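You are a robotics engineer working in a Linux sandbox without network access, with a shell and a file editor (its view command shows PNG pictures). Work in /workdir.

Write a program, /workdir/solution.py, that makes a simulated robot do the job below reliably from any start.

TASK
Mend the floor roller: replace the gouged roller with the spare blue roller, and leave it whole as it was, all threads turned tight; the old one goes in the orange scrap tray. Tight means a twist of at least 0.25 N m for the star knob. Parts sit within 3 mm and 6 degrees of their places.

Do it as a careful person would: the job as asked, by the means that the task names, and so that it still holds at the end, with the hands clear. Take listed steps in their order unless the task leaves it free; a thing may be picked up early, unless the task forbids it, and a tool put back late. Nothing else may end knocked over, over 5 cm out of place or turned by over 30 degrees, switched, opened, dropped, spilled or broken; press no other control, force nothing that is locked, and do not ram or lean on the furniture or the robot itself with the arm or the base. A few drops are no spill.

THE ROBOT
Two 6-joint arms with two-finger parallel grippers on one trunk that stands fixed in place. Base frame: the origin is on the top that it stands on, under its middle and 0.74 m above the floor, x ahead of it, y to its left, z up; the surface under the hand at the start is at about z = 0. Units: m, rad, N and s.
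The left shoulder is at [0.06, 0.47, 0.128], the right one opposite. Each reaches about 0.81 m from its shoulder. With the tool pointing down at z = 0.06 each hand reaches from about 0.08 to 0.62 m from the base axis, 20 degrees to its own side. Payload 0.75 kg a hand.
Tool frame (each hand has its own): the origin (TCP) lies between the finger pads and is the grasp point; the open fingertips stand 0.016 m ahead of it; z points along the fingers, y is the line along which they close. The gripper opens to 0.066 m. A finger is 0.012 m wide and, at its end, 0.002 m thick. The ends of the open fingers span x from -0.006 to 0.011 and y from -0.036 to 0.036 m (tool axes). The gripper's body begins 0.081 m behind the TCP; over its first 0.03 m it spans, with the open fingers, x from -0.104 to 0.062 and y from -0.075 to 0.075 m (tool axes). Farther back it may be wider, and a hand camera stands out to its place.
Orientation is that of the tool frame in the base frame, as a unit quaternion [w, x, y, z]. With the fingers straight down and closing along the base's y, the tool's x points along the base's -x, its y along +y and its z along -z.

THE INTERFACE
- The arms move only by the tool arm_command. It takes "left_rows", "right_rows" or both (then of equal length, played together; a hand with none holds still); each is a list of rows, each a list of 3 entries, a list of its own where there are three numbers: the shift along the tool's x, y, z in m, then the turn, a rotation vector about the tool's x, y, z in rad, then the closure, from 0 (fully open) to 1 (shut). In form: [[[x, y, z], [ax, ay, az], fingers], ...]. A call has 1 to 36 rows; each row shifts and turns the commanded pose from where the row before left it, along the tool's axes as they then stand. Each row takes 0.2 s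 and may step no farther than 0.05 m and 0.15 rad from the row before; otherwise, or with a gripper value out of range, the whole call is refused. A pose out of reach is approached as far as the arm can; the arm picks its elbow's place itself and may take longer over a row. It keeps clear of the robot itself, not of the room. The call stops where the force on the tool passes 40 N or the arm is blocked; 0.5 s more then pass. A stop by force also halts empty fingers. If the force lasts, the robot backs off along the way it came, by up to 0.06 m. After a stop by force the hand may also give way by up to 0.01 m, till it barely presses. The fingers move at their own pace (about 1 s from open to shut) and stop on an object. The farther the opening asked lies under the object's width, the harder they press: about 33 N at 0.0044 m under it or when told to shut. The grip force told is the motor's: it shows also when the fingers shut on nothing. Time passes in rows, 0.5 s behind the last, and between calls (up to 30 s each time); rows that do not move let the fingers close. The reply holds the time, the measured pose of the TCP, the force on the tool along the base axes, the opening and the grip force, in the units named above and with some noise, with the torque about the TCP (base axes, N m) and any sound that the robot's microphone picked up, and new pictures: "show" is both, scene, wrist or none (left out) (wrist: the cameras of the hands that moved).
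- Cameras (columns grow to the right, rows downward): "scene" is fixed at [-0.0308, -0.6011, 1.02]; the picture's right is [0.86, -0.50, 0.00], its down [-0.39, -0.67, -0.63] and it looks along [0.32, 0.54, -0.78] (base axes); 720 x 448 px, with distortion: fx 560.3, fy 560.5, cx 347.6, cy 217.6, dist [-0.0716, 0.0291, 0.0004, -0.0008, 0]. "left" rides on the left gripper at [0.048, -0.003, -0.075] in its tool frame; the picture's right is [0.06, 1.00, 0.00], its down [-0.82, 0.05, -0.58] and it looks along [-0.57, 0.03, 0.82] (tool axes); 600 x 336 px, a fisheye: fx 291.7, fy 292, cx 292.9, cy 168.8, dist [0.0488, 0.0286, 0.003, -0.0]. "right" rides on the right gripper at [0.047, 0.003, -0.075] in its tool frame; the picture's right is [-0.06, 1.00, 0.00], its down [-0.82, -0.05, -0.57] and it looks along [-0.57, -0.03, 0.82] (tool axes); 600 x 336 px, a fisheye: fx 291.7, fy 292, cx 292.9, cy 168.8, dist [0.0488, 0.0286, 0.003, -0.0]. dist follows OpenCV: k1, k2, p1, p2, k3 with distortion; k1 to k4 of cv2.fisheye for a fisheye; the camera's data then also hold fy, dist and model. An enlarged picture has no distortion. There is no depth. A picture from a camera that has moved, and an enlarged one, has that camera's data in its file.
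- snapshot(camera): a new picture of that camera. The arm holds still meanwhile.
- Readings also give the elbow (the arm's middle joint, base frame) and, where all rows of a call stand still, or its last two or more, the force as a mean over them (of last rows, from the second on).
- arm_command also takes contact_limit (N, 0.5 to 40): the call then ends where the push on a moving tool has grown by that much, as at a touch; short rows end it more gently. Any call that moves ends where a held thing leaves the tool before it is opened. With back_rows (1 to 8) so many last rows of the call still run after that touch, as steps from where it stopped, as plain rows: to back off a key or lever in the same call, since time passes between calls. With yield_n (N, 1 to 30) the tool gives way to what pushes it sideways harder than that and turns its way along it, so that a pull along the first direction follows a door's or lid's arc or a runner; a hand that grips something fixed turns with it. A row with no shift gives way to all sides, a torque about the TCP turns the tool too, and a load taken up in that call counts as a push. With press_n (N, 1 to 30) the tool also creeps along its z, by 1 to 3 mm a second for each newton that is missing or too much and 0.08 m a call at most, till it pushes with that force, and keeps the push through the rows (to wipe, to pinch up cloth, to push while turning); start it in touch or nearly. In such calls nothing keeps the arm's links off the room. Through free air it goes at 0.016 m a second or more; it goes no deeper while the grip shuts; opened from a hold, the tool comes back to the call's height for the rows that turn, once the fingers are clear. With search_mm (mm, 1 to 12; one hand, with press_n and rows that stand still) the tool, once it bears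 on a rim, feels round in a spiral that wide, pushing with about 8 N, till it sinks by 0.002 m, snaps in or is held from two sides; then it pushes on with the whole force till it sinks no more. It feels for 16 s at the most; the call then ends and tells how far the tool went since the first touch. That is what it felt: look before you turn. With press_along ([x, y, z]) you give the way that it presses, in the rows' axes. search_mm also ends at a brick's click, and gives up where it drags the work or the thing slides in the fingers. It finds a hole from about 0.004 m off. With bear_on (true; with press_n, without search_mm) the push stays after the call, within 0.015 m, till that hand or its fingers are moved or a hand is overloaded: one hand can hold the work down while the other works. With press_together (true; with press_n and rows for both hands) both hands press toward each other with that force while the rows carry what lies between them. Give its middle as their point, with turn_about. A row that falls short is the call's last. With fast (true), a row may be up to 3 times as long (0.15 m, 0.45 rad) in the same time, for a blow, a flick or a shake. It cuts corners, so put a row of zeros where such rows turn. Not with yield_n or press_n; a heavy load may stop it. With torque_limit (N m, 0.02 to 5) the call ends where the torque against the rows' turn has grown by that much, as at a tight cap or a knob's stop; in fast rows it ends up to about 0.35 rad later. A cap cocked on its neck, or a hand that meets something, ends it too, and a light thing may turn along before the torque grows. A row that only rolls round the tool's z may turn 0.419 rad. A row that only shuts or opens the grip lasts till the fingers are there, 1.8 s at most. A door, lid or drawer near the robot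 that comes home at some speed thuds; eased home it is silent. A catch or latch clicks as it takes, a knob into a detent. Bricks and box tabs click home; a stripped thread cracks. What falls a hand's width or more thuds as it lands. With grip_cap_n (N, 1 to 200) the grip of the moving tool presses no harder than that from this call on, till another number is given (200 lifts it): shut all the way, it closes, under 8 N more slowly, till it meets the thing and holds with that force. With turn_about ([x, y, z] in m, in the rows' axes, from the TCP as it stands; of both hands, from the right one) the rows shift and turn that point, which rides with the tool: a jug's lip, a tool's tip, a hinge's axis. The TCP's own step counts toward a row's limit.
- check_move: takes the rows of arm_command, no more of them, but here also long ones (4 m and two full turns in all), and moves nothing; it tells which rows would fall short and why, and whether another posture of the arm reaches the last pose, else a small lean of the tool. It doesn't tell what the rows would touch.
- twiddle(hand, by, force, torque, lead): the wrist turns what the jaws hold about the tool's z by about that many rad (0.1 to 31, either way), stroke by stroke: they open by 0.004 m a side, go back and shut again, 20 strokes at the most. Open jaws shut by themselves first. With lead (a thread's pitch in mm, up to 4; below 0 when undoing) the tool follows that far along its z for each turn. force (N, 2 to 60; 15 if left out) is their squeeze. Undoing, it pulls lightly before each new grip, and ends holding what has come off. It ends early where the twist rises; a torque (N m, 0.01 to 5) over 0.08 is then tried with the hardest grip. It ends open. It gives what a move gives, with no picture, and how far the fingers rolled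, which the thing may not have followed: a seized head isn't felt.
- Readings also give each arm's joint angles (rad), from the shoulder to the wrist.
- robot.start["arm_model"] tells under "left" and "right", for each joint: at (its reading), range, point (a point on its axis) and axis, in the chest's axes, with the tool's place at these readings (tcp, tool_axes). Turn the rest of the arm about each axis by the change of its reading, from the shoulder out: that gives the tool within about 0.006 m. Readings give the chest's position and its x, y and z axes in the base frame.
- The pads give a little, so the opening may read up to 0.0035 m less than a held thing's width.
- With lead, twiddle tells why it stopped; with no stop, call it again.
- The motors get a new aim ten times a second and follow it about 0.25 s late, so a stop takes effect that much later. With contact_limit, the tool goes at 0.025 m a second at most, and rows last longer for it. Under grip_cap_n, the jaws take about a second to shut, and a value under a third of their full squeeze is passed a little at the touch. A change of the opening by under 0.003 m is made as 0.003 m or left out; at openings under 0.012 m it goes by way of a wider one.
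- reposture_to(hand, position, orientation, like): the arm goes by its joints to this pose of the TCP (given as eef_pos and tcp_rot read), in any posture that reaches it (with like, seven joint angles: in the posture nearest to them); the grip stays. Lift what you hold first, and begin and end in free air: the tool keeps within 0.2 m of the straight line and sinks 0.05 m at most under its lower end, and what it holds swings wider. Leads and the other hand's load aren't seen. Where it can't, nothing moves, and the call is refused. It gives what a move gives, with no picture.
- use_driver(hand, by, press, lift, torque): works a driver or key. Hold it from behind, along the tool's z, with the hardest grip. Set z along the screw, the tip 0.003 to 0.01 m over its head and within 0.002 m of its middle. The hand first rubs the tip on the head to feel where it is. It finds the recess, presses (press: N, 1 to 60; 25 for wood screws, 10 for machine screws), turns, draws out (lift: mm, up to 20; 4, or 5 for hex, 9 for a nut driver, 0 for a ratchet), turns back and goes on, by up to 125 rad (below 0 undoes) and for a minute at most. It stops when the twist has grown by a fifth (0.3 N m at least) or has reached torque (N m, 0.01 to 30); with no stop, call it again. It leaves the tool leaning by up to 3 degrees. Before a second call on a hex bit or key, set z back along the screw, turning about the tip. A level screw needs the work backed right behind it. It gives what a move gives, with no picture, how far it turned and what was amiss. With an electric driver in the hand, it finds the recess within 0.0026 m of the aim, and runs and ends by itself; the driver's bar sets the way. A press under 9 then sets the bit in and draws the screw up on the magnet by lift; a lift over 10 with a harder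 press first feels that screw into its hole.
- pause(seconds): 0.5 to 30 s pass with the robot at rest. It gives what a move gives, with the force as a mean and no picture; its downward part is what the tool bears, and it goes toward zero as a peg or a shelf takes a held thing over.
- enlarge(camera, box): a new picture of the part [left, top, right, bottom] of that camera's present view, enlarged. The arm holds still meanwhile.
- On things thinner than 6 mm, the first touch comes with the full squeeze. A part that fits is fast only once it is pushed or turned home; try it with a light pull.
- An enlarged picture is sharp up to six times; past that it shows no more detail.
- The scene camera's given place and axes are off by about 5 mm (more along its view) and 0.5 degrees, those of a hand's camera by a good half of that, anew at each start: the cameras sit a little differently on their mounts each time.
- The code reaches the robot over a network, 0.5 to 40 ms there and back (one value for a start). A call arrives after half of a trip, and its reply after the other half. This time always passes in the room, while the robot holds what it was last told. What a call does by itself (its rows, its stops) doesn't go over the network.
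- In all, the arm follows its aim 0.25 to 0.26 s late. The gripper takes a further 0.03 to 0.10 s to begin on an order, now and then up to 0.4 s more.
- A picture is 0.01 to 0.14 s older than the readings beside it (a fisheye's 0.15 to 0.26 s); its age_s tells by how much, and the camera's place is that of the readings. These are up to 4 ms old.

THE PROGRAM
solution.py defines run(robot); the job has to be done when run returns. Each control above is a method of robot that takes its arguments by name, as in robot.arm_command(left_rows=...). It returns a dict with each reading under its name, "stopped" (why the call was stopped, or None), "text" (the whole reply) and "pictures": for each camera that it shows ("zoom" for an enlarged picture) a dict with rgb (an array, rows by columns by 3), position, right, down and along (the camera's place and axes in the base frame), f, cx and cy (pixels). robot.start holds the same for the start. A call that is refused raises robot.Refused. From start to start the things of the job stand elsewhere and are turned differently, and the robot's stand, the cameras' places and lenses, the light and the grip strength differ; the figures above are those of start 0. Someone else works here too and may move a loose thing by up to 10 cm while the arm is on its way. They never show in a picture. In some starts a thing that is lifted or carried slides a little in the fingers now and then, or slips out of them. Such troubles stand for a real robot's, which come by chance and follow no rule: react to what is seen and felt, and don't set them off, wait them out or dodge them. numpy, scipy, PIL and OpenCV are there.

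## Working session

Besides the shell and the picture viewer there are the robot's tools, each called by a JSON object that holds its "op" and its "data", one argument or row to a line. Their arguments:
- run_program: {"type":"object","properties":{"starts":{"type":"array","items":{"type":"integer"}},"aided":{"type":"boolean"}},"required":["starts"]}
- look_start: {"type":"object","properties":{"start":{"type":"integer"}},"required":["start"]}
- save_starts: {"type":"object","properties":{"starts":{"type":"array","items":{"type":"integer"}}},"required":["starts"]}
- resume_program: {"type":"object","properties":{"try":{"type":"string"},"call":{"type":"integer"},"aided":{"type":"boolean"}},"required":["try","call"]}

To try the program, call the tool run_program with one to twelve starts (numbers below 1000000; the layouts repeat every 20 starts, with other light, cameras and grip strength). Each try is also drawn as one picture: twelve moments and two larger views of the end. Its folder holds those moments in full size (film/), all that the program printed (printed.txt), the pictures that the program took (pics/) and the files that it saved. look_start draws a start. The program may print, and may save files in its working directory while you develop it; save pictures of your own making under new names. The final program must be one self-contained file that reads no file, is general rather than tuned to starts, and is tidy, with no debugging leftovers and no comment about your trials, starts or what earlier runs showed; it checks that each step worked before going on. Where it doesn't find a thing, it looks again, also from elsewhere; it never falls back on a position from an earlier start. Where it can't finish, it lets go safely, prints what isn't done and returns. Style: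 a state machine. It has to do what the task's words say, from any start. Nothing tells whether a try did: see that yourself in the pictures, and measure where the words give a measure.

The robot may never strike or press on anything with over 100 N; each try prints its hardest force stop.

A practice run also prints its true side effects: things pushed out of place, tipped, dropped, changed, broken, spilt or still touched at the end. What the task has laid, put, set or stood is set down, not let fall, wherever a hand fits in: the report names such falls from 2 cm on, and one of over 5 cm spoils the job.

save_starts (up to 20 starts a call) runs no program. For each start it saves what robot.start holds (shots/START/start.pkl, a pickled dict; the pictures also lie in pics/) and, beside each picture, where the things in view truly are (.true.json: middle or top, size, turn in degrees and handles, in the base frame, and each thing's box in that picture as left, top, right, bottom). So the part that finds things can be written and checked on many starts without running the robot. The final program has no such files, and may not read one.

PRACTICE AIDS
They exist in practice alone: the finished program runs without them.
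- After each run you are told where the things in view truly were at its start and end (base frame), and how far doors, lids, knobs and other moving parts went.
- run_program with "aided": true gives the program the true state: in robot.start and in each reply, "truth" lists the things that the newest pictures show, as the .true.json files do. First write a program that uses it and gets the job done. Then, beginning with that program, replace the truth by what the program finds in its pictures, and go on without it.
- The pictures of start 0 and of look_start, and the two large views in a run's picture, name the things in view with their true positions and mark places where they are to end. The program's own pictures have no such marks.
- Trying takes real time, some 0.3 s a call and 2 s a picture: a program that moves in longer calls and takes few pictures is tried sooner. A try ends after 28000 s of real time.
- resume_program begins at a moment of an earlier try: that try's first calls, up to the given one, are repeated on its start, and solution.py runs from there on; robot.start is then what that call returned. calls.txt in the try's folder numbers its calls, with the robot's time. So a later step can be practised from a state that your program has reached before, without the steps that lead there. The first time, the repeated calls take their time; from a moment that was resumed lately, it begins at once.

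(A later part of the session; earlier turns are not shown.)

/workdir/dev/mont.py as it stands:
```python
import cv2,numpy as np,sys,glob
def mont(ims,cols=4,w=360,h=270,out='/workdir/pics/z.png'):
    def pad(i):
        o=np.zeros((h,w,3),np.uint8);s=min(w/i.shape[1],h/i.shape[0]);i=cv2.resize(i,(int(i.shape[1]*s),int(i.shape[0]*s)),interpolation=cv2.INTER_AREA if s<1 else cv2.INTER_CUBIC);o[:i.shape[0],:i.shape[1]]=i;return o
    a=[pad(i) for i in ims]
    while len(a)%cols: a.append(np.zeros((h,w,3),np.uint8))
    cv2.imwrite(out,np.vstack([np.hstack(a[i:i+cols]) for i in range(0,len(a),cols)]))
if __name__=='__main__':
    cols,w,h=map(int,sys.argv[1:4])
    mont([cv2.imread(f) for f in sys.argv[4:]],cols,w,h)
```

{"op": "run_program", "data": {
  "starts": [340,341,342,343,344,345,346,347,348,349,350,351],
  "aided": false
}}

```text
start 340: the program ran to its end; ended at 649 s after 351 calls; force stops 0; side effects: none; picture: runs/044_start340/film.png
truly, at the start (base frame, m): blue roller middle [0.3, 0.05, 0.049], turned -90.0 degrees; nylon spacer middle [0.3, 0.05, 0.082], turned -90.0 degrees; spare blue roller middle [0.198, -0.027, 0.029], turned 62.0 degrees; nylon spacer middle [0.3, 0.05, 0.148], turned -90.0 degrees; blue roller middle [0.3, 0.05, 0.181], turned -90.0 degrees; side plate bar middle [0.321, 0.05, 0.215], turned -90.0 degrees; star knob middle [0.3, 0.05, 0.233], turned -90.0 degrees; gouged roller middle [0.3, 0.05, 0.115], turned -90.0 degrees; scrap top [0.331, -0.153, 0.004], turned 88.0 degrees; roller leaflet middle [0.502, 0.407, 0.133], turned -74.0 degrees; orange scrap tray middle [0.331, -0.153, 0.015], turned 88.0 degrees
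truly, at the end (base frame, m): blue roller middle [0.3, 0.05, 0.049], turned -90.0 degrees; nylon spacer middle [0.3, 0.05, 0.082], turned -90.0 degrees; spare blue roller middle [0.3, 0.051, 0.115], turned 60.0 degrees; blue roller middle [0.3, 0.05, 0.181], turned -90.0 degrees; side plate bar middle [0.321, 0.051, 0.215], turned -90.0 degrees; star knob middle [0.3, 0.05, 0.233], turned -95.0 degrees; gouged roller middle [0.334, -0.152, 0.033], turned -137.0 degrees; scrap top [0.331, -0.153, 0.004], turned 88.0 degrees; roller leaflet middle [0.502, 0.407, 0.133], turned -74.0 degrees
The floor roller is mended.

start 341: the program ran to its end; ended at 637 s after 359 calls; force stops 0; side effects: none; picture: runs/044_start341/film.png
truly, at the start (base frame, m): blue roller middle [0.25, 0.1, 0.049], turned -90.0 degrees; nylon spacer middle [0.25, 0.1, 0.082], turned -90.0 degrees; spare blue roller middle [0.285, -0.016, 0.029], turned -58.0 degrees; nylon spacer middle [0.25, 0.1, 0.148], turned -90.0 degrees; blue roller middle [0.25, 0.1, 0.181], turned -90.0 degrees; side plate bar middle [0.271, 0.1, 0.215], turned -90.0 degrees; star knob middle [0.25, 0.1, 0.233], turned -90.0 degrees; gouged roller middle [0.25, 0.1, 0.115], turned -90.0 degrees; scrap top [0.241, -0.163, 0.004], turned -126.0 degrees; roller leaflet middle [0.482, 0.433, 0.133], turned -90.0 degrees; hand roller frame middle [0.4, 0.1, 0.121], turned -90.0 degrees; orange scrap tray middle [0.241, -0.163, 0.015], turned -126.0 degrees
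truly, at the end (base frame, m): blue roller middle [0.25, 0.1, 0.049], turned -90.0 degrees; nylon spacer middle [0.25, 0.1, 0.082], turned -90.0 degrees; spare blue roller middle [0.25, 0.1, 0.115], turned -56.0 degrees; nylon spacer middle [0.25, 0.1, 0.148], turned -82.0 degrees; blue roller middle [0.25, 0.1, 0.181], turned -91.0 degrees; side plate bar middle [0.271, 0.1, 0.215], turned -89.0 degrees; star knob middle [0.25, 0.1, 0.233], turned -162.0 degrees; gouged roller middle [0.234, -0.167, 0.033], turned -148.0 degrees; scrap top [0.241, -0.163, 0.004], turned -126.0 degrees; roller leaflet middle [0.482, 0.433, 0.133], turned -90.0 degrees; hand roller frame middle [0.4, 0.1, 0.121], turned -90.0 degrees
Setback in start_thread: the knob does not go over its stud
The floor roller is mended.

start 342: the program ran to its end; ended at 656 s after 375 calls; force stops 0; side effects: none; picture: runs/044_start342/film.png
truly, at the start (base frame, m): blue roller middle [0.3, 0.1, 0.049], turned -90.0 degrees; nylon spacer middle [0.3, 0.1, 0.082], turned -90.0 degrees; spare blue roller middle [0.346, -0.012, 0.029], turned 83.0 degrees; nylon spacer middle [0.3, 0.1, 0.148], turned -90.0 degrees; blue roller middle [0.3, 0.1, 0.181], turned -90.0 degrees; side plate bar middle [0.321, 0.1, 0.215], turned -90.0 degrees; star knob middle [0.3, 0.1, 0.233], turned -90.0 degrees; gouged roller middle [0.3, 0.1, 0.115], turned -90.0 degrees; scrap top [0.291, -0.152, 0.004], turned 47.0 degrees; hand roller frame middle [0.45, 0.1, 0.121], turned -90.0 degrees; roller leaflet middle [0.566, 0.406, 0.133], turned -86.0 degrees
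truly, at the end (base frame, m): blue roller middle [0.3, 0.1, 0.049], turned -90.0 degrees; nylon spacer middle [0.3, 0.1, 0.082], turned -90.0 degrees; spare blue roller middle [0.3, 0.1, 0.115], turned 85.0 degrees; nylon spacer middle [0.3, 0.1, 0.148], turned -92.0 degrees; blue roller middle [0.3, 0.101, 0.181], turned -171.0 degrees; side plate bar middle [0.321, 0.1, 0.215], turned -90.0 degrees; star knob middle [0.3, 0.1, 0.233], turned -105.0 degrees; gouged roller middle [0.295, -0.155, 0.033], turned -155.0 degrees; scrap top [0.291, -0.152, 0.004], turned 47.0 degrees; roller leaflet middle [0.566, 0.406, 0.133], turned -86.0 degrees
Setback in grasp: the fingers have not caught the side plate
The floor roller is mended.

start 343: the program ran to its end; ended at 666 s after 365 calls; force stops 0; side effects: none; picture: runs/044_start343/film.png
truly, at the start (base frame, m): blue roller middle [0.2, 0.0, 0.049], turned -90.0 degrees; spare blue roller middle [0.194, -0.098, 0.029], turned -94.0 degrees; nylon spacer middle [0.2, 0.0, 0.148], turned -90.0 degrees; blue roller middle [0.2, 0.0, 0.181], turned -90.0 degrees; side plate bar middle [0.221, 0.0, 0.215], turned -90.0 degrees; star knob middle [0.2, 0.0, 0.233], turned -90.0 degrees; gouged roller middle [0.2, 0.0, 0.115], turned -90.0 degrees; scrap top [0.3, -0.27, 0.004], turned -90.0 degrees; roller leaflet middle [0.421, 0.312, 0.133], turned -108.0 degrees; hand roller frame middle [0.35, 0.0, 0.121], turned -90.0 degrees; orange scrap tray middle [0.3, -0.27, 0.015], turned -90.0 degrees
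truly, at the end (base frame, m): blue roller middle [0.2, 0.0, 0.049], turned -90.0 degrees; nylon spacer middle [0.2, 0.0, 0.082], turned -90.0 degrees; spare blue roller middle [0.2, 0.001, 0.115], turned -93.0 degrees; nylon spacer middle [0.2, 0.0, 0.148], turned -87.0 degrees; blue roller middle [0.2, 0.0, 0.181], turned -100.0 degrees; side plate bar middle [0.222, 0.001, 0.215], turned -90.0 degrees; star knob middle [0.2, 0.0, 0.233], turned -115.0 degrees; gouged roller middle [0.3, -0.268, 0.033], turned -127.0 degrees; scrap top [0.3, -0.27, 0.004], turned -90.0 degrees; roller leaflet middle [0.421, 0.312, 0.133], turned -108.0 degrees; orange scrap tray middle [0.3, -0.27, 0.015], turned -90.0 degrees
The floor roller is mended.

start 344: the program ran to its end; ended at 651 s after 357 calls; force stops 0; side effects: none; picture: runs/044_start344/film.png
truly, at the start (base frame, m): blue roller middle [0.3, 0.0, 0.049], turned -90.0 degrees; nylon spacer middle [0.3, 0.0, 0.082], turned -90.0 degrees; spare blue roller middle [0.199, -0.067, 0.029], turned -21.0 degrees; nylon spacer middle [0.3, 0.0, 0.148], turned -90.0 degrees; blue roller middle [0.3, 0.0, 0.181], turned -90.0 degrees; side plate bar middle [0.321, 0.0, 0.215], turned -90.0 degrees; star knob middle [0.3, 0.0, 0.233], turned -90.0 degrees; gouged roller middle [0.3, 0.0, 0.115], turned -90.0 degrees; scrap top [0.253, -0.28, 0.004], turned 46.0 degrees; roller leaflet middle [0.528, 0.359, 0.133], turned -106.0 degrees; hand roller frame middle [0.45, 0.0, 0.121], turned -90.0 degrees; orange scrap tray middle [0.253, -0.28, 0.015], turned 46.0 degrees
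truly, at the end (base frame, m): blue roller middle [0.3, 0.0, 0.049], turned -90.0 degrees; nylon spacer middle [0.3, 0.0, 0.082], turned -90.0 degrees; spare blue roller middle [0.301, 0.001, 0.115], turned -31.0 degrees; nylon spacer middle [0.3, 0.0, 0.148], turned -88.0 degrees; blue roller middle [0.301, 0.001, 0.181], turned -90.0 degrees; side plate bar middle [0.322, 0.001, 0.215], turned -90.0 degrees; star knob middle [0.3, 0.0, 0.233], turned -136.0 degrees; gouged roller middle [0.253, -0.283, 0.033], turned -135.0 degrees; scrap top [0.253, -0.28, 0.004], turned 46.0 degrees; roller leaflet middle [0.528, 0.359, 0.133], turned -106.0 degrees; orange scrap tray middle [0.253, -0.28, 0.015], turned 46.0 degrees
The floor roller is mended.

start 345: the program ran to its end; ended at 641 s after 352 calls; force stops 0; side effects: none; picture: runs/044_start345/film.png
truly, at the start (base frame, m): blue roller middle [0.3, 0.05, 0.049], turned -90.0 degrees; nylon spacer middle [0.3, 0.05, 0.082], turned -90.0 degrees; spare blue roller middle [0.114, -0.067, 0.029], turned -178.0 degrees; nylon spacer middle [0.3, 0.05, 0.148], turned -90.0 degrees; blue roller middle [0.3, 0.05, 0.181], turned -90.0 degrees; side plate bar middle [0.321, 0.05, 0.215], turned -90.0 degrees; star knob middle [0.3, 0.05, 0.233], turned -90.0 degrees; gouged roller middle [0.3, 0.05, 0.115], turned -90.0 degrees; scrap top [0.4, -0.22, 0.004], turned -90.0 degrees; roller leaflet middle [0.569, 0.4, 0.133], turned -78.0 degrees; orange scrap tray middle [0.4, -0.22, 0.015], turned -90.0 degrees
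truly, at the end (base frame, m): blue roller middle [0.3, 0.05, 0.049], turned -90.0 degrees; nylon spacer middle [0.3, 0.05, 0.082], turned -90.0 degrees; spare blue roller middle [0.3, 0.05, 0.115], turned 22.0 degrees; nylon spacer middle [0.3, 0.05, 0.148], turned -88.0 degrees; blue roller middle [0.3, 0.05, 0.181], turned -90.0 degrees; side plate bar middle [0.321, 0.05, 0.215], turned -89.0 degrees; star knob middle [0.3, 0.05, 0.233], turned -105.0 degrees; gouged roller middle [0.409, -0.222, 0.033], turned -110.0 degrees; scrap top [0.4, -0.22, 0.004], turned -90.0 degrees; roller leaflet middle [0.569, 0.4, 0.133], turned -78.0 degrees; orange scrap tray middle [0.4, -0.22, 0.015], turned -90.0 degrees
The floor roller is mended.

start 346: the program ran to its end; ended at 662 s after 359 calls; force stops 0; side effects: none; picture: runs/044_start346/film.png
truly, at the start (base frame, m): blue roller middle [0.25, 0.05, 0.049], turned -90.0 degrees; nylon spacer middle [0.25, 0.05, 0.082], turned -90.0 degrees; spare blue roller middle [0.185, -0.089, 0.029], turned -45.0 degrees; nylon spacer middle [0.25, 0.05, 0.148], turned -90.0 degrees; blue roller middle [0.25, 0.05, 0.181], turned -90.0 degrees; side plate bar middle [0.271, 0.05, 0.215], turned -90.0 degrees; star knob middle [0.25, 0.05, 0.233], turned -90.0 degrees; gouged roller middle [0.25, 0.05, 0.115], turned -90.0 degrees; scrap top [0.35, -0.22, 0.004], turned -90.0 degrees; roller leaflet middle [0.462, 0.381, 0.133], turned -95.0 degrees; hand roller frame middle [0.4, 0.05, 0.121], turned -90.0 degrees; orange scrap tray middle [0.35, -0.22, 0.015], turned -90.0 degrees
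truly, at the end (base frame, m): blue roller middle [0.25, 0.05, 0.049], turned -90.0 degrees; nylon spacer middle [0.25, 0.05, 0.082], turned -90.0 degrees; spare blue roller middle [0.25, 0.05, 0.115], turned -54.0 degrees; blue roller middle [0.25, 0.05, 0.181], turned -99.0 degrees; side plate bar middle [0.271, 0.05, 0.215], turned -90.0 degrees; star knob middle [0.25, 0.05, 0.233], turned -107.0 degrees; gouged roller middle [0.352, -0.223, 0.033], turned -118.0 degrees; scrap top [0.35, -0.22, 0.004], turned -90.0 degrees; roller leaflet middle [0.462, 0.381, 0.133], turned -95.0 degrees; orange scrap tray middle [0.35, -0.22, 0.015], turned -90.0 degrees
The floor roller is mended.

start 347: the program ran to its end; ended at 638 s after 362 calls; force stops 0; side effects: none; picture: runs/044_start347/film.png
truly, at the start (base frame, m): blue roller middle [0.3, 0.05, 0.049], turned -90.0 degrees; nylon spacer middle [0.3, 0.05, 0.082], turned -90.0 degrees; spare blue roller middle [0.298, -0.054, 0.029], turned -157.0 degrees; nylon spacer middle [0.3, 0.05, 0.148], turned -90.0 degrees; blue roller middle [0.3, 0.05, 0.181], turned -90.0 degrees; side plate bar middle [0.321, 0.05, 0.215], turned -90.0 degrees; star knob middle [0.3, 0.05, 0.233], turned -90.0 degrees; gouged roller middle [0.3, 0.05, 0.115], turned -90.0 degrees; scrap top [0.4, -0.22, 0.004], turned -90.0 degrees; roller leaflet middle [0.56, 0.38, 0.133], turned -85.0 degrees; orange scrap tray middle [0.4, -0.22, 0.015], turned -90.0 degrees
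truly, at the end (base frame, m): blue roller middle [0.301, 0.05, 0.049], turned -90.0 degrees; nylon spacer middle [0.301, 0.05, 0.082], turned -90.0 degrees; spare blue roller middle [0.3, 0.051, 0.115], turned -157.0 degrees; blue roller middle [0.301, 0.051, 0.181], turned -81.0 degrees; side plate bar middle [0.321, 0.051, 0.215], turned -90.0 degrees; star knob middle [0.3, 0.05, 0.233], turned -104.0 degrees; gouged roller middle [0.409, -0.215, 0.033], turned -110.0 degrees; scrap top [0.4, -0.22, 0.004], turned -90.0 degrees; roller leaflet middle [0.56, 0.38, 0.133], turned -85.0 degrees; orange scrap tray middle [0.4, -0.22, 0.015], turned -90.0 degrees
The floor roller is mended.

start 348: the program ran to its end; ended at 717 s after 403 calls; force stops 0; side effects: none; picture: runs/044_start348/film.png
truly, at the start (base frame, m): blue roller middle [0.15, 0.0, 0.049], turned -90.0 degrees; spare blue roller middle [0.14, -0.09, 0.029], turned -157.0 degrees; blue roller middle [0.15, 0.0, 0.181], turned -90.0 degrees; side plate bar middle [0.171, 0.0, 0.215], turned -90.0 degrees; star knob middle [0.15, 0.0, 0.233], turned -90.0 degrees; gouged roller middle [0.15, 0.0, 0.115], turned -90.0 degrees; scrap top [0.25, -0.27, 0.004], turned -90.0 degrees; roller leaflet middle [0.454, 0.277, 0.133], turned -82.0 degrees; hand roller frame middle [0.3, 0.0, 0.121], turned -90.0 degrees; orange scrap tray middle [0.25, -0.27, 0.015], turned -90.0 degrees
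truly, at the end (base frame, m): blue roller middle [0.15, 0.001, 0.049], turned -90.0 degrees; nylon spacer middle [0.15, 0.001, 0.082], turned -90.0 degrees; spare blue roller middle [0.15, 0.0, 0.115], turned -178.0 degrees; nylon spacer middle [0.15, 0.0, 0.148], turned -55.0 degrees; blue roller middle [0.15, 0.0, 0.181], turned -100.0 degrees; side plate bar middle [0.171, 0.001, 0.215], turned -90.0 degrees; star knob middle [0.15, 0.0, 0.233], turned -108.0 degrees; gouged roller middle [0.266, -0.274, 0.033], turned -137.0 degrees; scrap top [0.25, -0.27, 0.004], turned -90.0 degrees; roller leaflet middle [0.454, 0.277, 0.133], turned -82.0 degrees; orange scrap tray middle [0.25, -0.27, 0.015], turned -90.0 degrees
Setback in bring: the left arm was stopped: stopped in row 21 (left hand): the held thing left the tool; the commanded pose is now the measured one
Setback in grasp: the fingers have not caught the spacer
The floor roller is mended.

start 349: the program ran to its end; ended at 669 s after 361 calls; force stops 0; side effects: none; picture: runs/044_start349/film.png
truly, at the start (base frame, m): blue roller middle [0.25, 0.1, 0.049], turned -90.0 degrees; spare blue roller middle [0.175, -0.038, 0.029], turned -107.0 degrees; blue roller middle [0.25, 0.1, 0.181], turned -90.0 degrees; side plate bar middle [0.271, 0.1, 0.215], turned -90.0 degrees; star knob middle [0.25, 0.1, 0.233], turned -90.0 degrees; gouged roller middle [0.25, 0.1, 0.115], turned -90.0 degrees; scrap top [0.35, -0.17, 0.004], turned -90.0 degrees; hand roller frame middle [0.4, 0.1, 0.121], turned -90.0 degrees; roller leaflet middle [0.475, 0.428, 0.133], turned -91.0 degrees; orange scrap tray middle [0.35, -0.17, 0.015], turned -90.0 degrees
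truly, at the end (base frame, m): blue roller middle [0.25, 0.1, 0.049], turned -90.0 degrees; spare blue roller middle [0.25, 0.1, 0.115], turned 102.0 degrees; blue roller middle [0.25, 0.1, 0.181], turned -101.0 degrees; side plate bar middle [0.271, 0.1, 0.215], turned -89.0 degrees; star knob middle [0.25, 0.1, 0.233], turned -102.0 degrees; gouged roller middle [0.359, -0.171, 0.033], turned -122.0 degrees; scrap top [0.35, -0.17, 0.004], turned -90.0 degrees; roller leaflet middle [0.475, 0.428, 0.133], turned -91.0 degrees
The floor roller is mended.

start 350: the program ran to its end; ended at 744 s after 406 calls; force stops 0; side effects: none; picture: runs/044_start350/film.png
truly, at the start (base frame, m): blue roller middle [0.2, 0.1, 0.049], turned -90.0 degrees; spare blue roller middle [0.205, -0.027, 0.029], turned -39.0 degrees; blue roller middle [0.2, 0.1, 0.181], turned -90.0 degrees; side plate bar middle [0.221, 0.1, 0.215], turned -90.0 degrees; star knob middle [0.2, 0.1, 0.233], turned -90.0 degrees; gouged roller middle [0.2, 0.1, 0.115], turned -90.0 degrees; scrap top [0.3, -0.17, 0.004], turned -90.0 degrees; hand roller frame middle [0.35, 0.1, 0.121], turned -90.0 degrees; roller leaflet middle [0.384, 0.392, 0.133], turned -107.0 degrees; orange scrap tray middle [0.3, -0.17, 0.015], turned -90.0 degrees
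truly, at the end (base frame, m): blue roller middle [0.2, 0.1, 0.049], turned -90.0 degrees; nylon spacer middle [0.2, 0.1, 0.082], turned -90.0 degrees; spare blue roller middle [0.2, 0.1, 0.115], turned -37.0 degrees; nylon spacer middle [0.2, 0.1, 0.148], turned -81.0 degrees; blue roller middle [0.2, 0.1, 0.181], turned -83.0 degrees; side plate bar middle [0.221, 0.1, 0.215], turned -90.0 degrees; star knob middle [0.2, 0.1, 0.233], turned -107.0 degrees; gouged roller middle [0.306, -0.172, 0.033], turned -148.0 degrees; scrap top [0.3, -0.17, 0.004], turned -90.0 degrees; roller leaflet middle [0.384, 0.392, 0.133], turned -107.0 degrees; hand roller frame middle [0.349, 0.1, 0.121], turned -90.0 degrees
Setback in bring: the left arm was stopped: stopped in row 18 (left hand): the held thing left the tool; the commanded pose is now the measured one
Setback in lift: the left arm was stopped: stopped in row 4 (left hand): the held thing left the tool; the commanded pose is now the measured one
The floor roller is mended.

start 351: the program ran to its end; ended at 711 s after 389 calls; force stops 0; side effects: none; picture: runs/044_start351/film.png
truly, at the start (base frame, m): blue roller middle [0.25, 0.0, 0.049], turned -90.0 degrees; nylon spacer middle [0.25, 0.0, 0.082], turned -90.0 degrees; spare blue roller middle [0.329, 0.092, 0.029], turned 100.0 degrees; blue roller middle [0.25, 0.0, 0.181], turned -90.0 degrees; side plate bar middle [0.271, 0.0, 0.215], turned -90.0 degrees; star knob middle [0.25, 0.0, 0.233], turned -90.0 degrees; gouged roller middle [0.25, 0.0, 0.115], turned -90.0 degrees; scrap top [0.318, -0.135, 0.004], turned -88.0 degrees; roller leaflet middle [0.447, 0.366, 0.133], turned -72.0 degrees
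truly, at the end (base frame, m): blue roller middle [0.25, 0.0, 0.049], turned -90.0 degrees; nylon spacer middle [0.25, 0.001, 0.082], turned -90.0 degrees; spare blue roller middle [0.251, 0.0, 0.115], turned 170.0 degrees; nylon spacer middle [0.251, 0.0, 0.148], turned -71.0 degrees; blue roller middle [0.25, 0.0, 0.181], turned -94.0 degrees; side plate bar middle [0.271, 0.001, 0.215], turned -90.0 degrees; star knob middle [0.25, 0.0, 0.233], turned -117.0 degrees; gouged roller middle [0.32, -0.139, 0.033], turned -92.0 degrees; scrap top [0.318, -0.135, 0.004], turned -88.0 degrees; roller leaflet middle [0.447, 0.366, 0.133], turned -72.0 degrees
Setback in lift: the star knob has not come up
The floor roller is mended.
```

```bash
cd /workdir; ls runs/044_start348 runs/044_start348/film | head -30; cat dev/twist.py; dev/py dev/twist.py '044_*'; head -5 runs/044_start348/calls.txt
```

```text
runs/044_start348:
calls.txt
film
film.png
pics
printed.txt
solution.py

runs/044_start348/film:
00_0s.png
01_22s.png
02_65s.png
03_89s.png
04_129s.png
05_163s.png
06_238s.png
07_302s.png
08_403s.png
09_497s.png
10_653s.png
11_717s.png
import re,sys,glob
for p in sorted(glob.glob('/workdir/runs/%s/log.txt'%sys.argv[1])):
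    L=open(p).read()
    if '== tighten' not in L: print(p.split('/')[-2],'-');continue
    un=L[L.index('== unscrew'):].split('\n')[1]
    L=L[L.rindex('== tighten'):];L=L[:L.index('== release')] if '== release' in L else L
    grips=[]
    for g in L.split('go_back')[:-1]:
        v=re.findall(r'tighten .*?Mz (\S+) t6 (\S+) w \S+ g (\d+)',g);v=[x for x in v if int(x[2])>10]
        grips.append('%d:%s'%(len(v)-1,v[-1][1]))
    print(p.split('/')[-2],' '.join(grips),'g',v[-1][2])
1 0.8 s reposture_to
2 2.5 s reposture_to
3 2.5 s snapshot
4 3.4 s reposture_to
5 11.1 s arm_command
```

View /workdir/runs/044_start348/film.png

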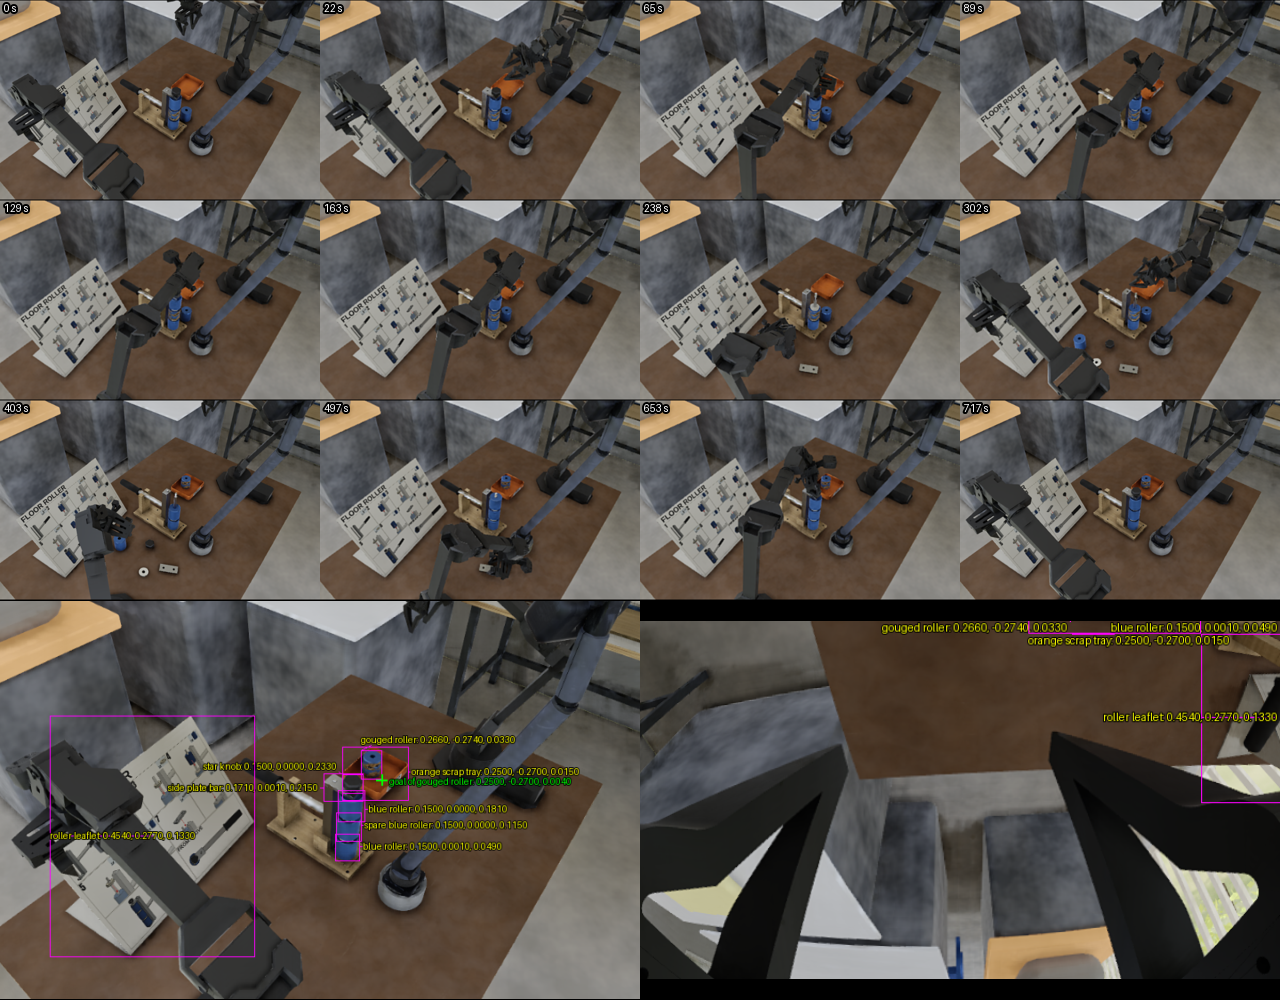

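```bash
cd /workdir && grep -h -o "Setback in [a-z_]*: .\{0,60\}" runs/02[2678]_*/printed.txt runs/030_*/printed.txt runs/037_*/printed.txt runs/044_*/printed.txt | sed 's/row [0-9]*/row N/' | sort | uniq -c | sort -rn; cat dev/picof.sh; for s in 342 351 341; do echo == $s; awk '{printf "%s:%s:%s ", $1,$2,substr($4,1,3)}' runs/044_start$s/calls.txt | fold -w 4000 | head -c 100; echo; done
```

```text
      4 Setback in search: the left arm was stopped: out of reach
      4 Setback in bring: the left arm was stopped: stopped in row N (left hand): the
      3 Setback in search_axle: the floor roller does not show
      3 Setback in plan: no arm can move the side plate
      3 Setback in lift: the star knob has not come up
      3 Setback in lift: the left arm was stopped: stopped in row N (left hand): the 
      2 Setback in search: the side plate does not show
      2 Setback in grasp: the fingers have not caught the spacer
      2 Setback in grasp: the fingers have not caught the side plate
      2 Setback in bring: the left arm was stopped: stopped in row N (left hand): the 
      1 Setback in start_thread: the knob does not go over its stud
f () 
{ 
    python3 - "$@" <<'E'
import sys,glob,re
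run,kind,t=sys.argv[1:4]
calls=[l.split() for l in open(f'/workdir/runs/{run}/calls.txt') if l[0].isdigit()]
pics=sorted(glob.glob(f'/workdir/runs/{run}/pics/*.png'),key=lambda p:int(p.split('/')[-1].split('_')[0]))[3:]
shots=[int(c[0]) for c in calls if c[-1] in('snapshot','enlarge')]
print(dict(zip(shots,pics))[int(t)])
E

}
== 342
1:1.7:rep 2:2.5:rep 3:2.5:sna 4:3.4:rep 5:11.1:arm 6:12.8:arm 7:12.8:sna 8:13.6:rep 9:16.2:arm 10:16
== 351
1:1.4:rep 2:2.1:rep 3:2.1:sna 4:3.0:rep 5:10.7:arm 6:12.4:arm 7:12.4:sna 8:13.2:rep 9:15.8:arm 10:15
== 341
1:0.9:rep 2:1.7:rep 3:1.7:sna 4:2.5:rep 5:10.3:arm 6:12.1:arm 7:12.1:sna 8:12.9:rep 9:15.5:arm 10:15
```

```bash
cd /workdir && grep -l "have not caught\|has not come up" runs/02[2678]_*/printed.txt runs/030_*/printed.txt runs/037_*/printed.txt; for f in $(grep -l "have not caught" runs/02[2678]_*/log.txt); do echo "== $f"; grep -B6 "have not caught" $f | cut -c1-210; done
```

```text
runs/030_start300/printed.txt
runs/030_start307/printed.txt
runs/030_start308/printed.txt
```

```bash
cd /workdir && cat runs/030_start30[07]/printed.txt | cut -c1-150; for s in 342 351; do echo == $s; awk '{c=substr($4,1,1); if(c=="e"||c=="s") printf "[%s%s] ",c,$1; else if(c=="r") printf "r "; else printf "%.1f ", $2-t; t=$2}' runs/044_start$s/calls.txt | fold -w 220; echo; done
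```

```text
Setback in grasp: the fingers have not caught the side plate
The floor roller is mended.
Setback in grasp: the fingers have not caught the spacer
The floor roller is mended.
== 342
r r [s3] r 7.7 1.7 [s7] r 2.6 [s10] [e11] r 2.0 [e14] [e15] [e16] r 7.8 2.1 r 7.8 1.7 [s23] r 2.6 [s26] [e27] r 2.1 [e30] [e31] r 5.2 [e34] [e35] 1.7 1.2 1.2 1.7 2.9 2.7 2.9 2.7 2.9 2.7 2.9 2.8 2.9 2.7 2.9 2.9 2.9 2.7 3.
0 2.7 2.9 2.9 2.9 2.7 2.9 2.9 2.9 3.0 2.9 2.7 2.9 3.1 2.9 2.9 2.9 2.9 2.9 2.8 2.9 2.7 0.9 2.1 0.9 r 5.0 [e81] 1.7 1.3 0.8 1.1 1.7 [e87] r 6.8 [e90] 1.6 0.9 1.1 1.3 r 5.1 [e97] 1.4 1.3 1.1 1.9 [e102] r 4.2 [e105] 2.1 0.9 
0.6 1.0 1.6 2.3 r 5.4 [e114] 1.2 1.4 0.9 1.1 2.1 [e120] r 7.9 [e123] 1.6 0.7 1.2 0.9 2.5 r 5.2 [e131] 1.3 1.3 0.7 1.1 1.7 [e137] r 7.8 3.5 [e141] 2.5 0.7 0.7 1.1 1.7 3.5 r 4.8 [s150] r 2.6 [e153] 1.3 1.3 0.8 1.0 2.2 [e15
9] [s160] r 3.2 [e163] 1.8 0.7 0.8 1.1 1.6 1.3 r 4.6 [e172] [e173] 1.1 0.7 0.9 0.7 1.3 1.1 0.8 0.7 1.3 3.0 1.1 1.1 2.1 [e187] [e188] r 7.8 3.6 [e192] 1.5 1.1 1.4 1.3 r 5.4 [e199] [e200] 1.3 0.7 0.9 1.3 1.1 1.3 1.9 0.9 1.
1 1.7 [e211] [e212] r 6.2 [e215] 1.9 0.7 0.7 1.1 1.6 1.3 r 6.6 [e224] [e225] 1.2 0.7 0.7 0.7 1.5 1.1 0.7 0.7 0.8 1.2 1.6 0.9 1.1 2.1 [e240] [e241] r 3.6 [e244] 1.5 0.8 0.9 1.3 2.1 r 1.1 [e252] r 2.5 [s255] [s256] r 7.8 2
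.8 [s260] [e261] r 7.8 0.9 [e265] 1.8 1.0 1.0 1.3 r 6.2 [e272] [e273] 1.8 1.0 1.3 1.1 0.7 0.9 1.1 1.9 [e282] [e283] r 6.8 [e286] 1.9 0.9 0.9 1.3 r 5.0 [e293] [e294] 1.2 0.9 1.3 2.1 2.5 [e300] 2.2 2.9 2.7 2.9 2.5 3.4 [e30
7] 3.0 2.9 2.6 2.9 2.5 3.3 [e314] 2.9 2.9 2.6 2.9 2.6 3.3 [e321] 2.9 3.0 2.5 3.2 2.5 3.3 [e328] 1.3 4.6 3.0 1.1 5.7 3.0 0.9 4.5 3.3 [e338] 1.4 4.5 3.0 1.1 4.5 3.0 0.9 6.1 3.3 [e348] 1.5 1.4 1.9 r 0.7 0.7 1.6 0.7 0.7 0.7 
0.7 0.7 0.7 0.7 1.5 r 1.4 0.7 0.8 0.7 1.5 0.9 1.7 [e372] [e373] r 4.2 
== 351
r r [s3] r 7.7 1.7 [s7] r 2.6 [s10] [e11] r 2.6 [e14] [e15] [e16] r 7.8 2.1 r 7.8 1.7 [s23] r 2.5 [s26] [e27] r 2.3 [e30] [e31] r 6.4 [e34] [e35] 1.7 1.1 1.4 1.7 2.9 2.7 3.0 2.7 3.0 2.8 2.9 2.7 2.9 2.7 2.9 2.8 2.9 2.7 3.
0 2.9 2.9 2.7 2.9 3.1 3.0 2.7 3.0 2.7 2.9 2.7 2.9 2.9 2.9 2.9 2.9 2.7 3.0 2.7 3.0 2.8 0.9 2.1 0.9 r 5.2 [e81] 1.7 1.3 0.9 1.1 1.7 [e87] r 5.6 [e90] 1.8 1.1 0.9 1.3 r 6.4 [e97] 1.4 1.3 0.9 1.1 1.9 [e103] r 4.6 [e106] 2.1 
1.1 1.4 2.3 r 6.4 [e113] 1.3 1.3 1.1 2.1 [e118] r 7.9 1.9 [e122] 1.6 1.0 0.9 2.5 r 6.6 [e129] 1.3 1.3 1.0 1.3 1.7 [e135] r 5.6 r 7.8 2.3 [e141] 2.1 1.1 1.7 3.5 r 4.0 [s148] r 2.3 [e151] 1.2 1.3 1.2 2.1 [e156] [s157] r 7.
4 r 7.4 [e162] r 3.6 [e165] 1.9 0.9 1.4 1.5 r 7.9 7.5 [e173] [e174] 0.9 0.9 0.7 1.3 0.9 0.8 0.7 0.7 1.3 1.1 0.7 0.7 0.7 1.3 2.9 0.9 1.1 2.2 [e193] [e194] r 7.8 4.9 [e198] 1.7 0.7 0.7 1.1 1.4 1.3 r 6.8 [e207] [e208] 1.4 0
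.9 1.3 1.1 0.7 0.7 0.7 1.3 1.7 0.9 1.1 1.8 [e221] [e222] r 7.9 2.3 [e226] 1.9 1.1 1.6 1.4 r 7.8 2.3 [e234] [e235] 1.0 0.9 0.7 0.7 0.7 1.3 1.1 0.7 0.7 0.8 1.2 1.5 1.1 1.1 2.1 [e251] [e252] r 4.4 [e255] 1.5 0.9 0.9 1.3 r 6
.4 [e262] [e263] 1.8 0.9 1.3 1.4 0.7 1.1 1.1 2.0 [e272] [e273] r 6.0 [e276] 2.0 1.1 1.4 1.3 1.7 r 7.2 [e284] [s285] [e286] [e287] r 2.2 [s290] [s291] r 2.5 [s294] [e295] r 7.8 1.7 [e299] 1.8 1.2 1.8 1.3 r 5.2 [e306] [e30
7] 1.2 0.9 0.8 0.7 0.7 1.3 2.1 2.5 [e316] 2.3 3.0 2.5 2.9 2.5 3.3 [e323] 3.1 3.0 2.7 3.0 2.5 3.3 [e330] 3.1 3.1 2.7 3.0 2.6 3.3 [e337] 2.9 2.9 3.0 2.9 2.5 3.3 [e344] 3.1 2.9 2.5 2.9 1.1 5.4 3.4 [e352] 1.8 5.3 3.0 0.9 4.5
 2.9 1.4 5.3 3.3 [e362] 1.9 1.3 1.9 r 0.7 0.7 1.0 0.8 0.7 0.7 0.7 0.7 0.7 1.5 r 0.7 1.1 0.7 0.7 0.9 1.5 0.9 1.8 [e386] [e387] r 4.4 
```

```bash
cd /workdir && . dev/picof.sh; awk '{c=substr($4,1,1); if(c=="e"||c=="s") printf "[%s%s] ",c,$1; else if(c=="r") printf "r "; else printf "%.1f ", $2-t; t=$2}' runs/044_start341/calls.txt | tail -c 620; echo; python3 dev/mont.py 4 320 320 $(f 044_start342 x 244) $(f 044_start342 x 252) $(f 044_start342 x 255) $(f 044_start342 x 261) $(f 044_start351 x 276) $(f 044_start351 x 290) $(f 044_start351 x 295) $(f 044_start351 x 299)
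```

```text
 0.8 1.3 0.9 0.7 0.8 0.7 1.3 1.2 0.7 0.7 1.3 1.6 0.9 1.1 2.2 [e232] [e233] r 5.6 [e236] 1.5 0.9 1.2 1.3 r 5.2 [e243] [e244] 1.9 1.0 1.4 1.1 0.7 0.9 1.2 1.9 [e253] [e254] r 6.6 [e257] 1.8 1.1 1.4 1.4 r 4.8 [e264] [e265] 1.5 0.9 0.8 1.3 2.1 1.2 r 2.6 [e274] [e275] 1.3 1.0 0.8 0.7 0.7 1.4 2.1 2.5 [e284] 2.4 3.0 2.7 2.9 2.6 3.3 [e291] 3.2 3.0 2.5 2.9 2.6 3.3 [e298] 3.0 2.9 3.0 2.9 2.7 3.4 [e305] 3.1 3.1 2.5 2.9 2.6 3.3 [e312] 1.4 5.3 3.0 1.0 5.7 2.9 1.5 5.3 3.3 [e322] 1.9 5.7 3.0 0.9 5.8 2.9 0.9 6.1 3.4 [e332] 1.9 1.8 2.0 r 0.7 1.4 0.8 0.7 0.7 0.8 0.7 0.7 0.7 0.8 1.5 r 1.5 0.7 0.7 0.8 1.5 0.9 1.7 [e356] [e357] r 4.1 
```

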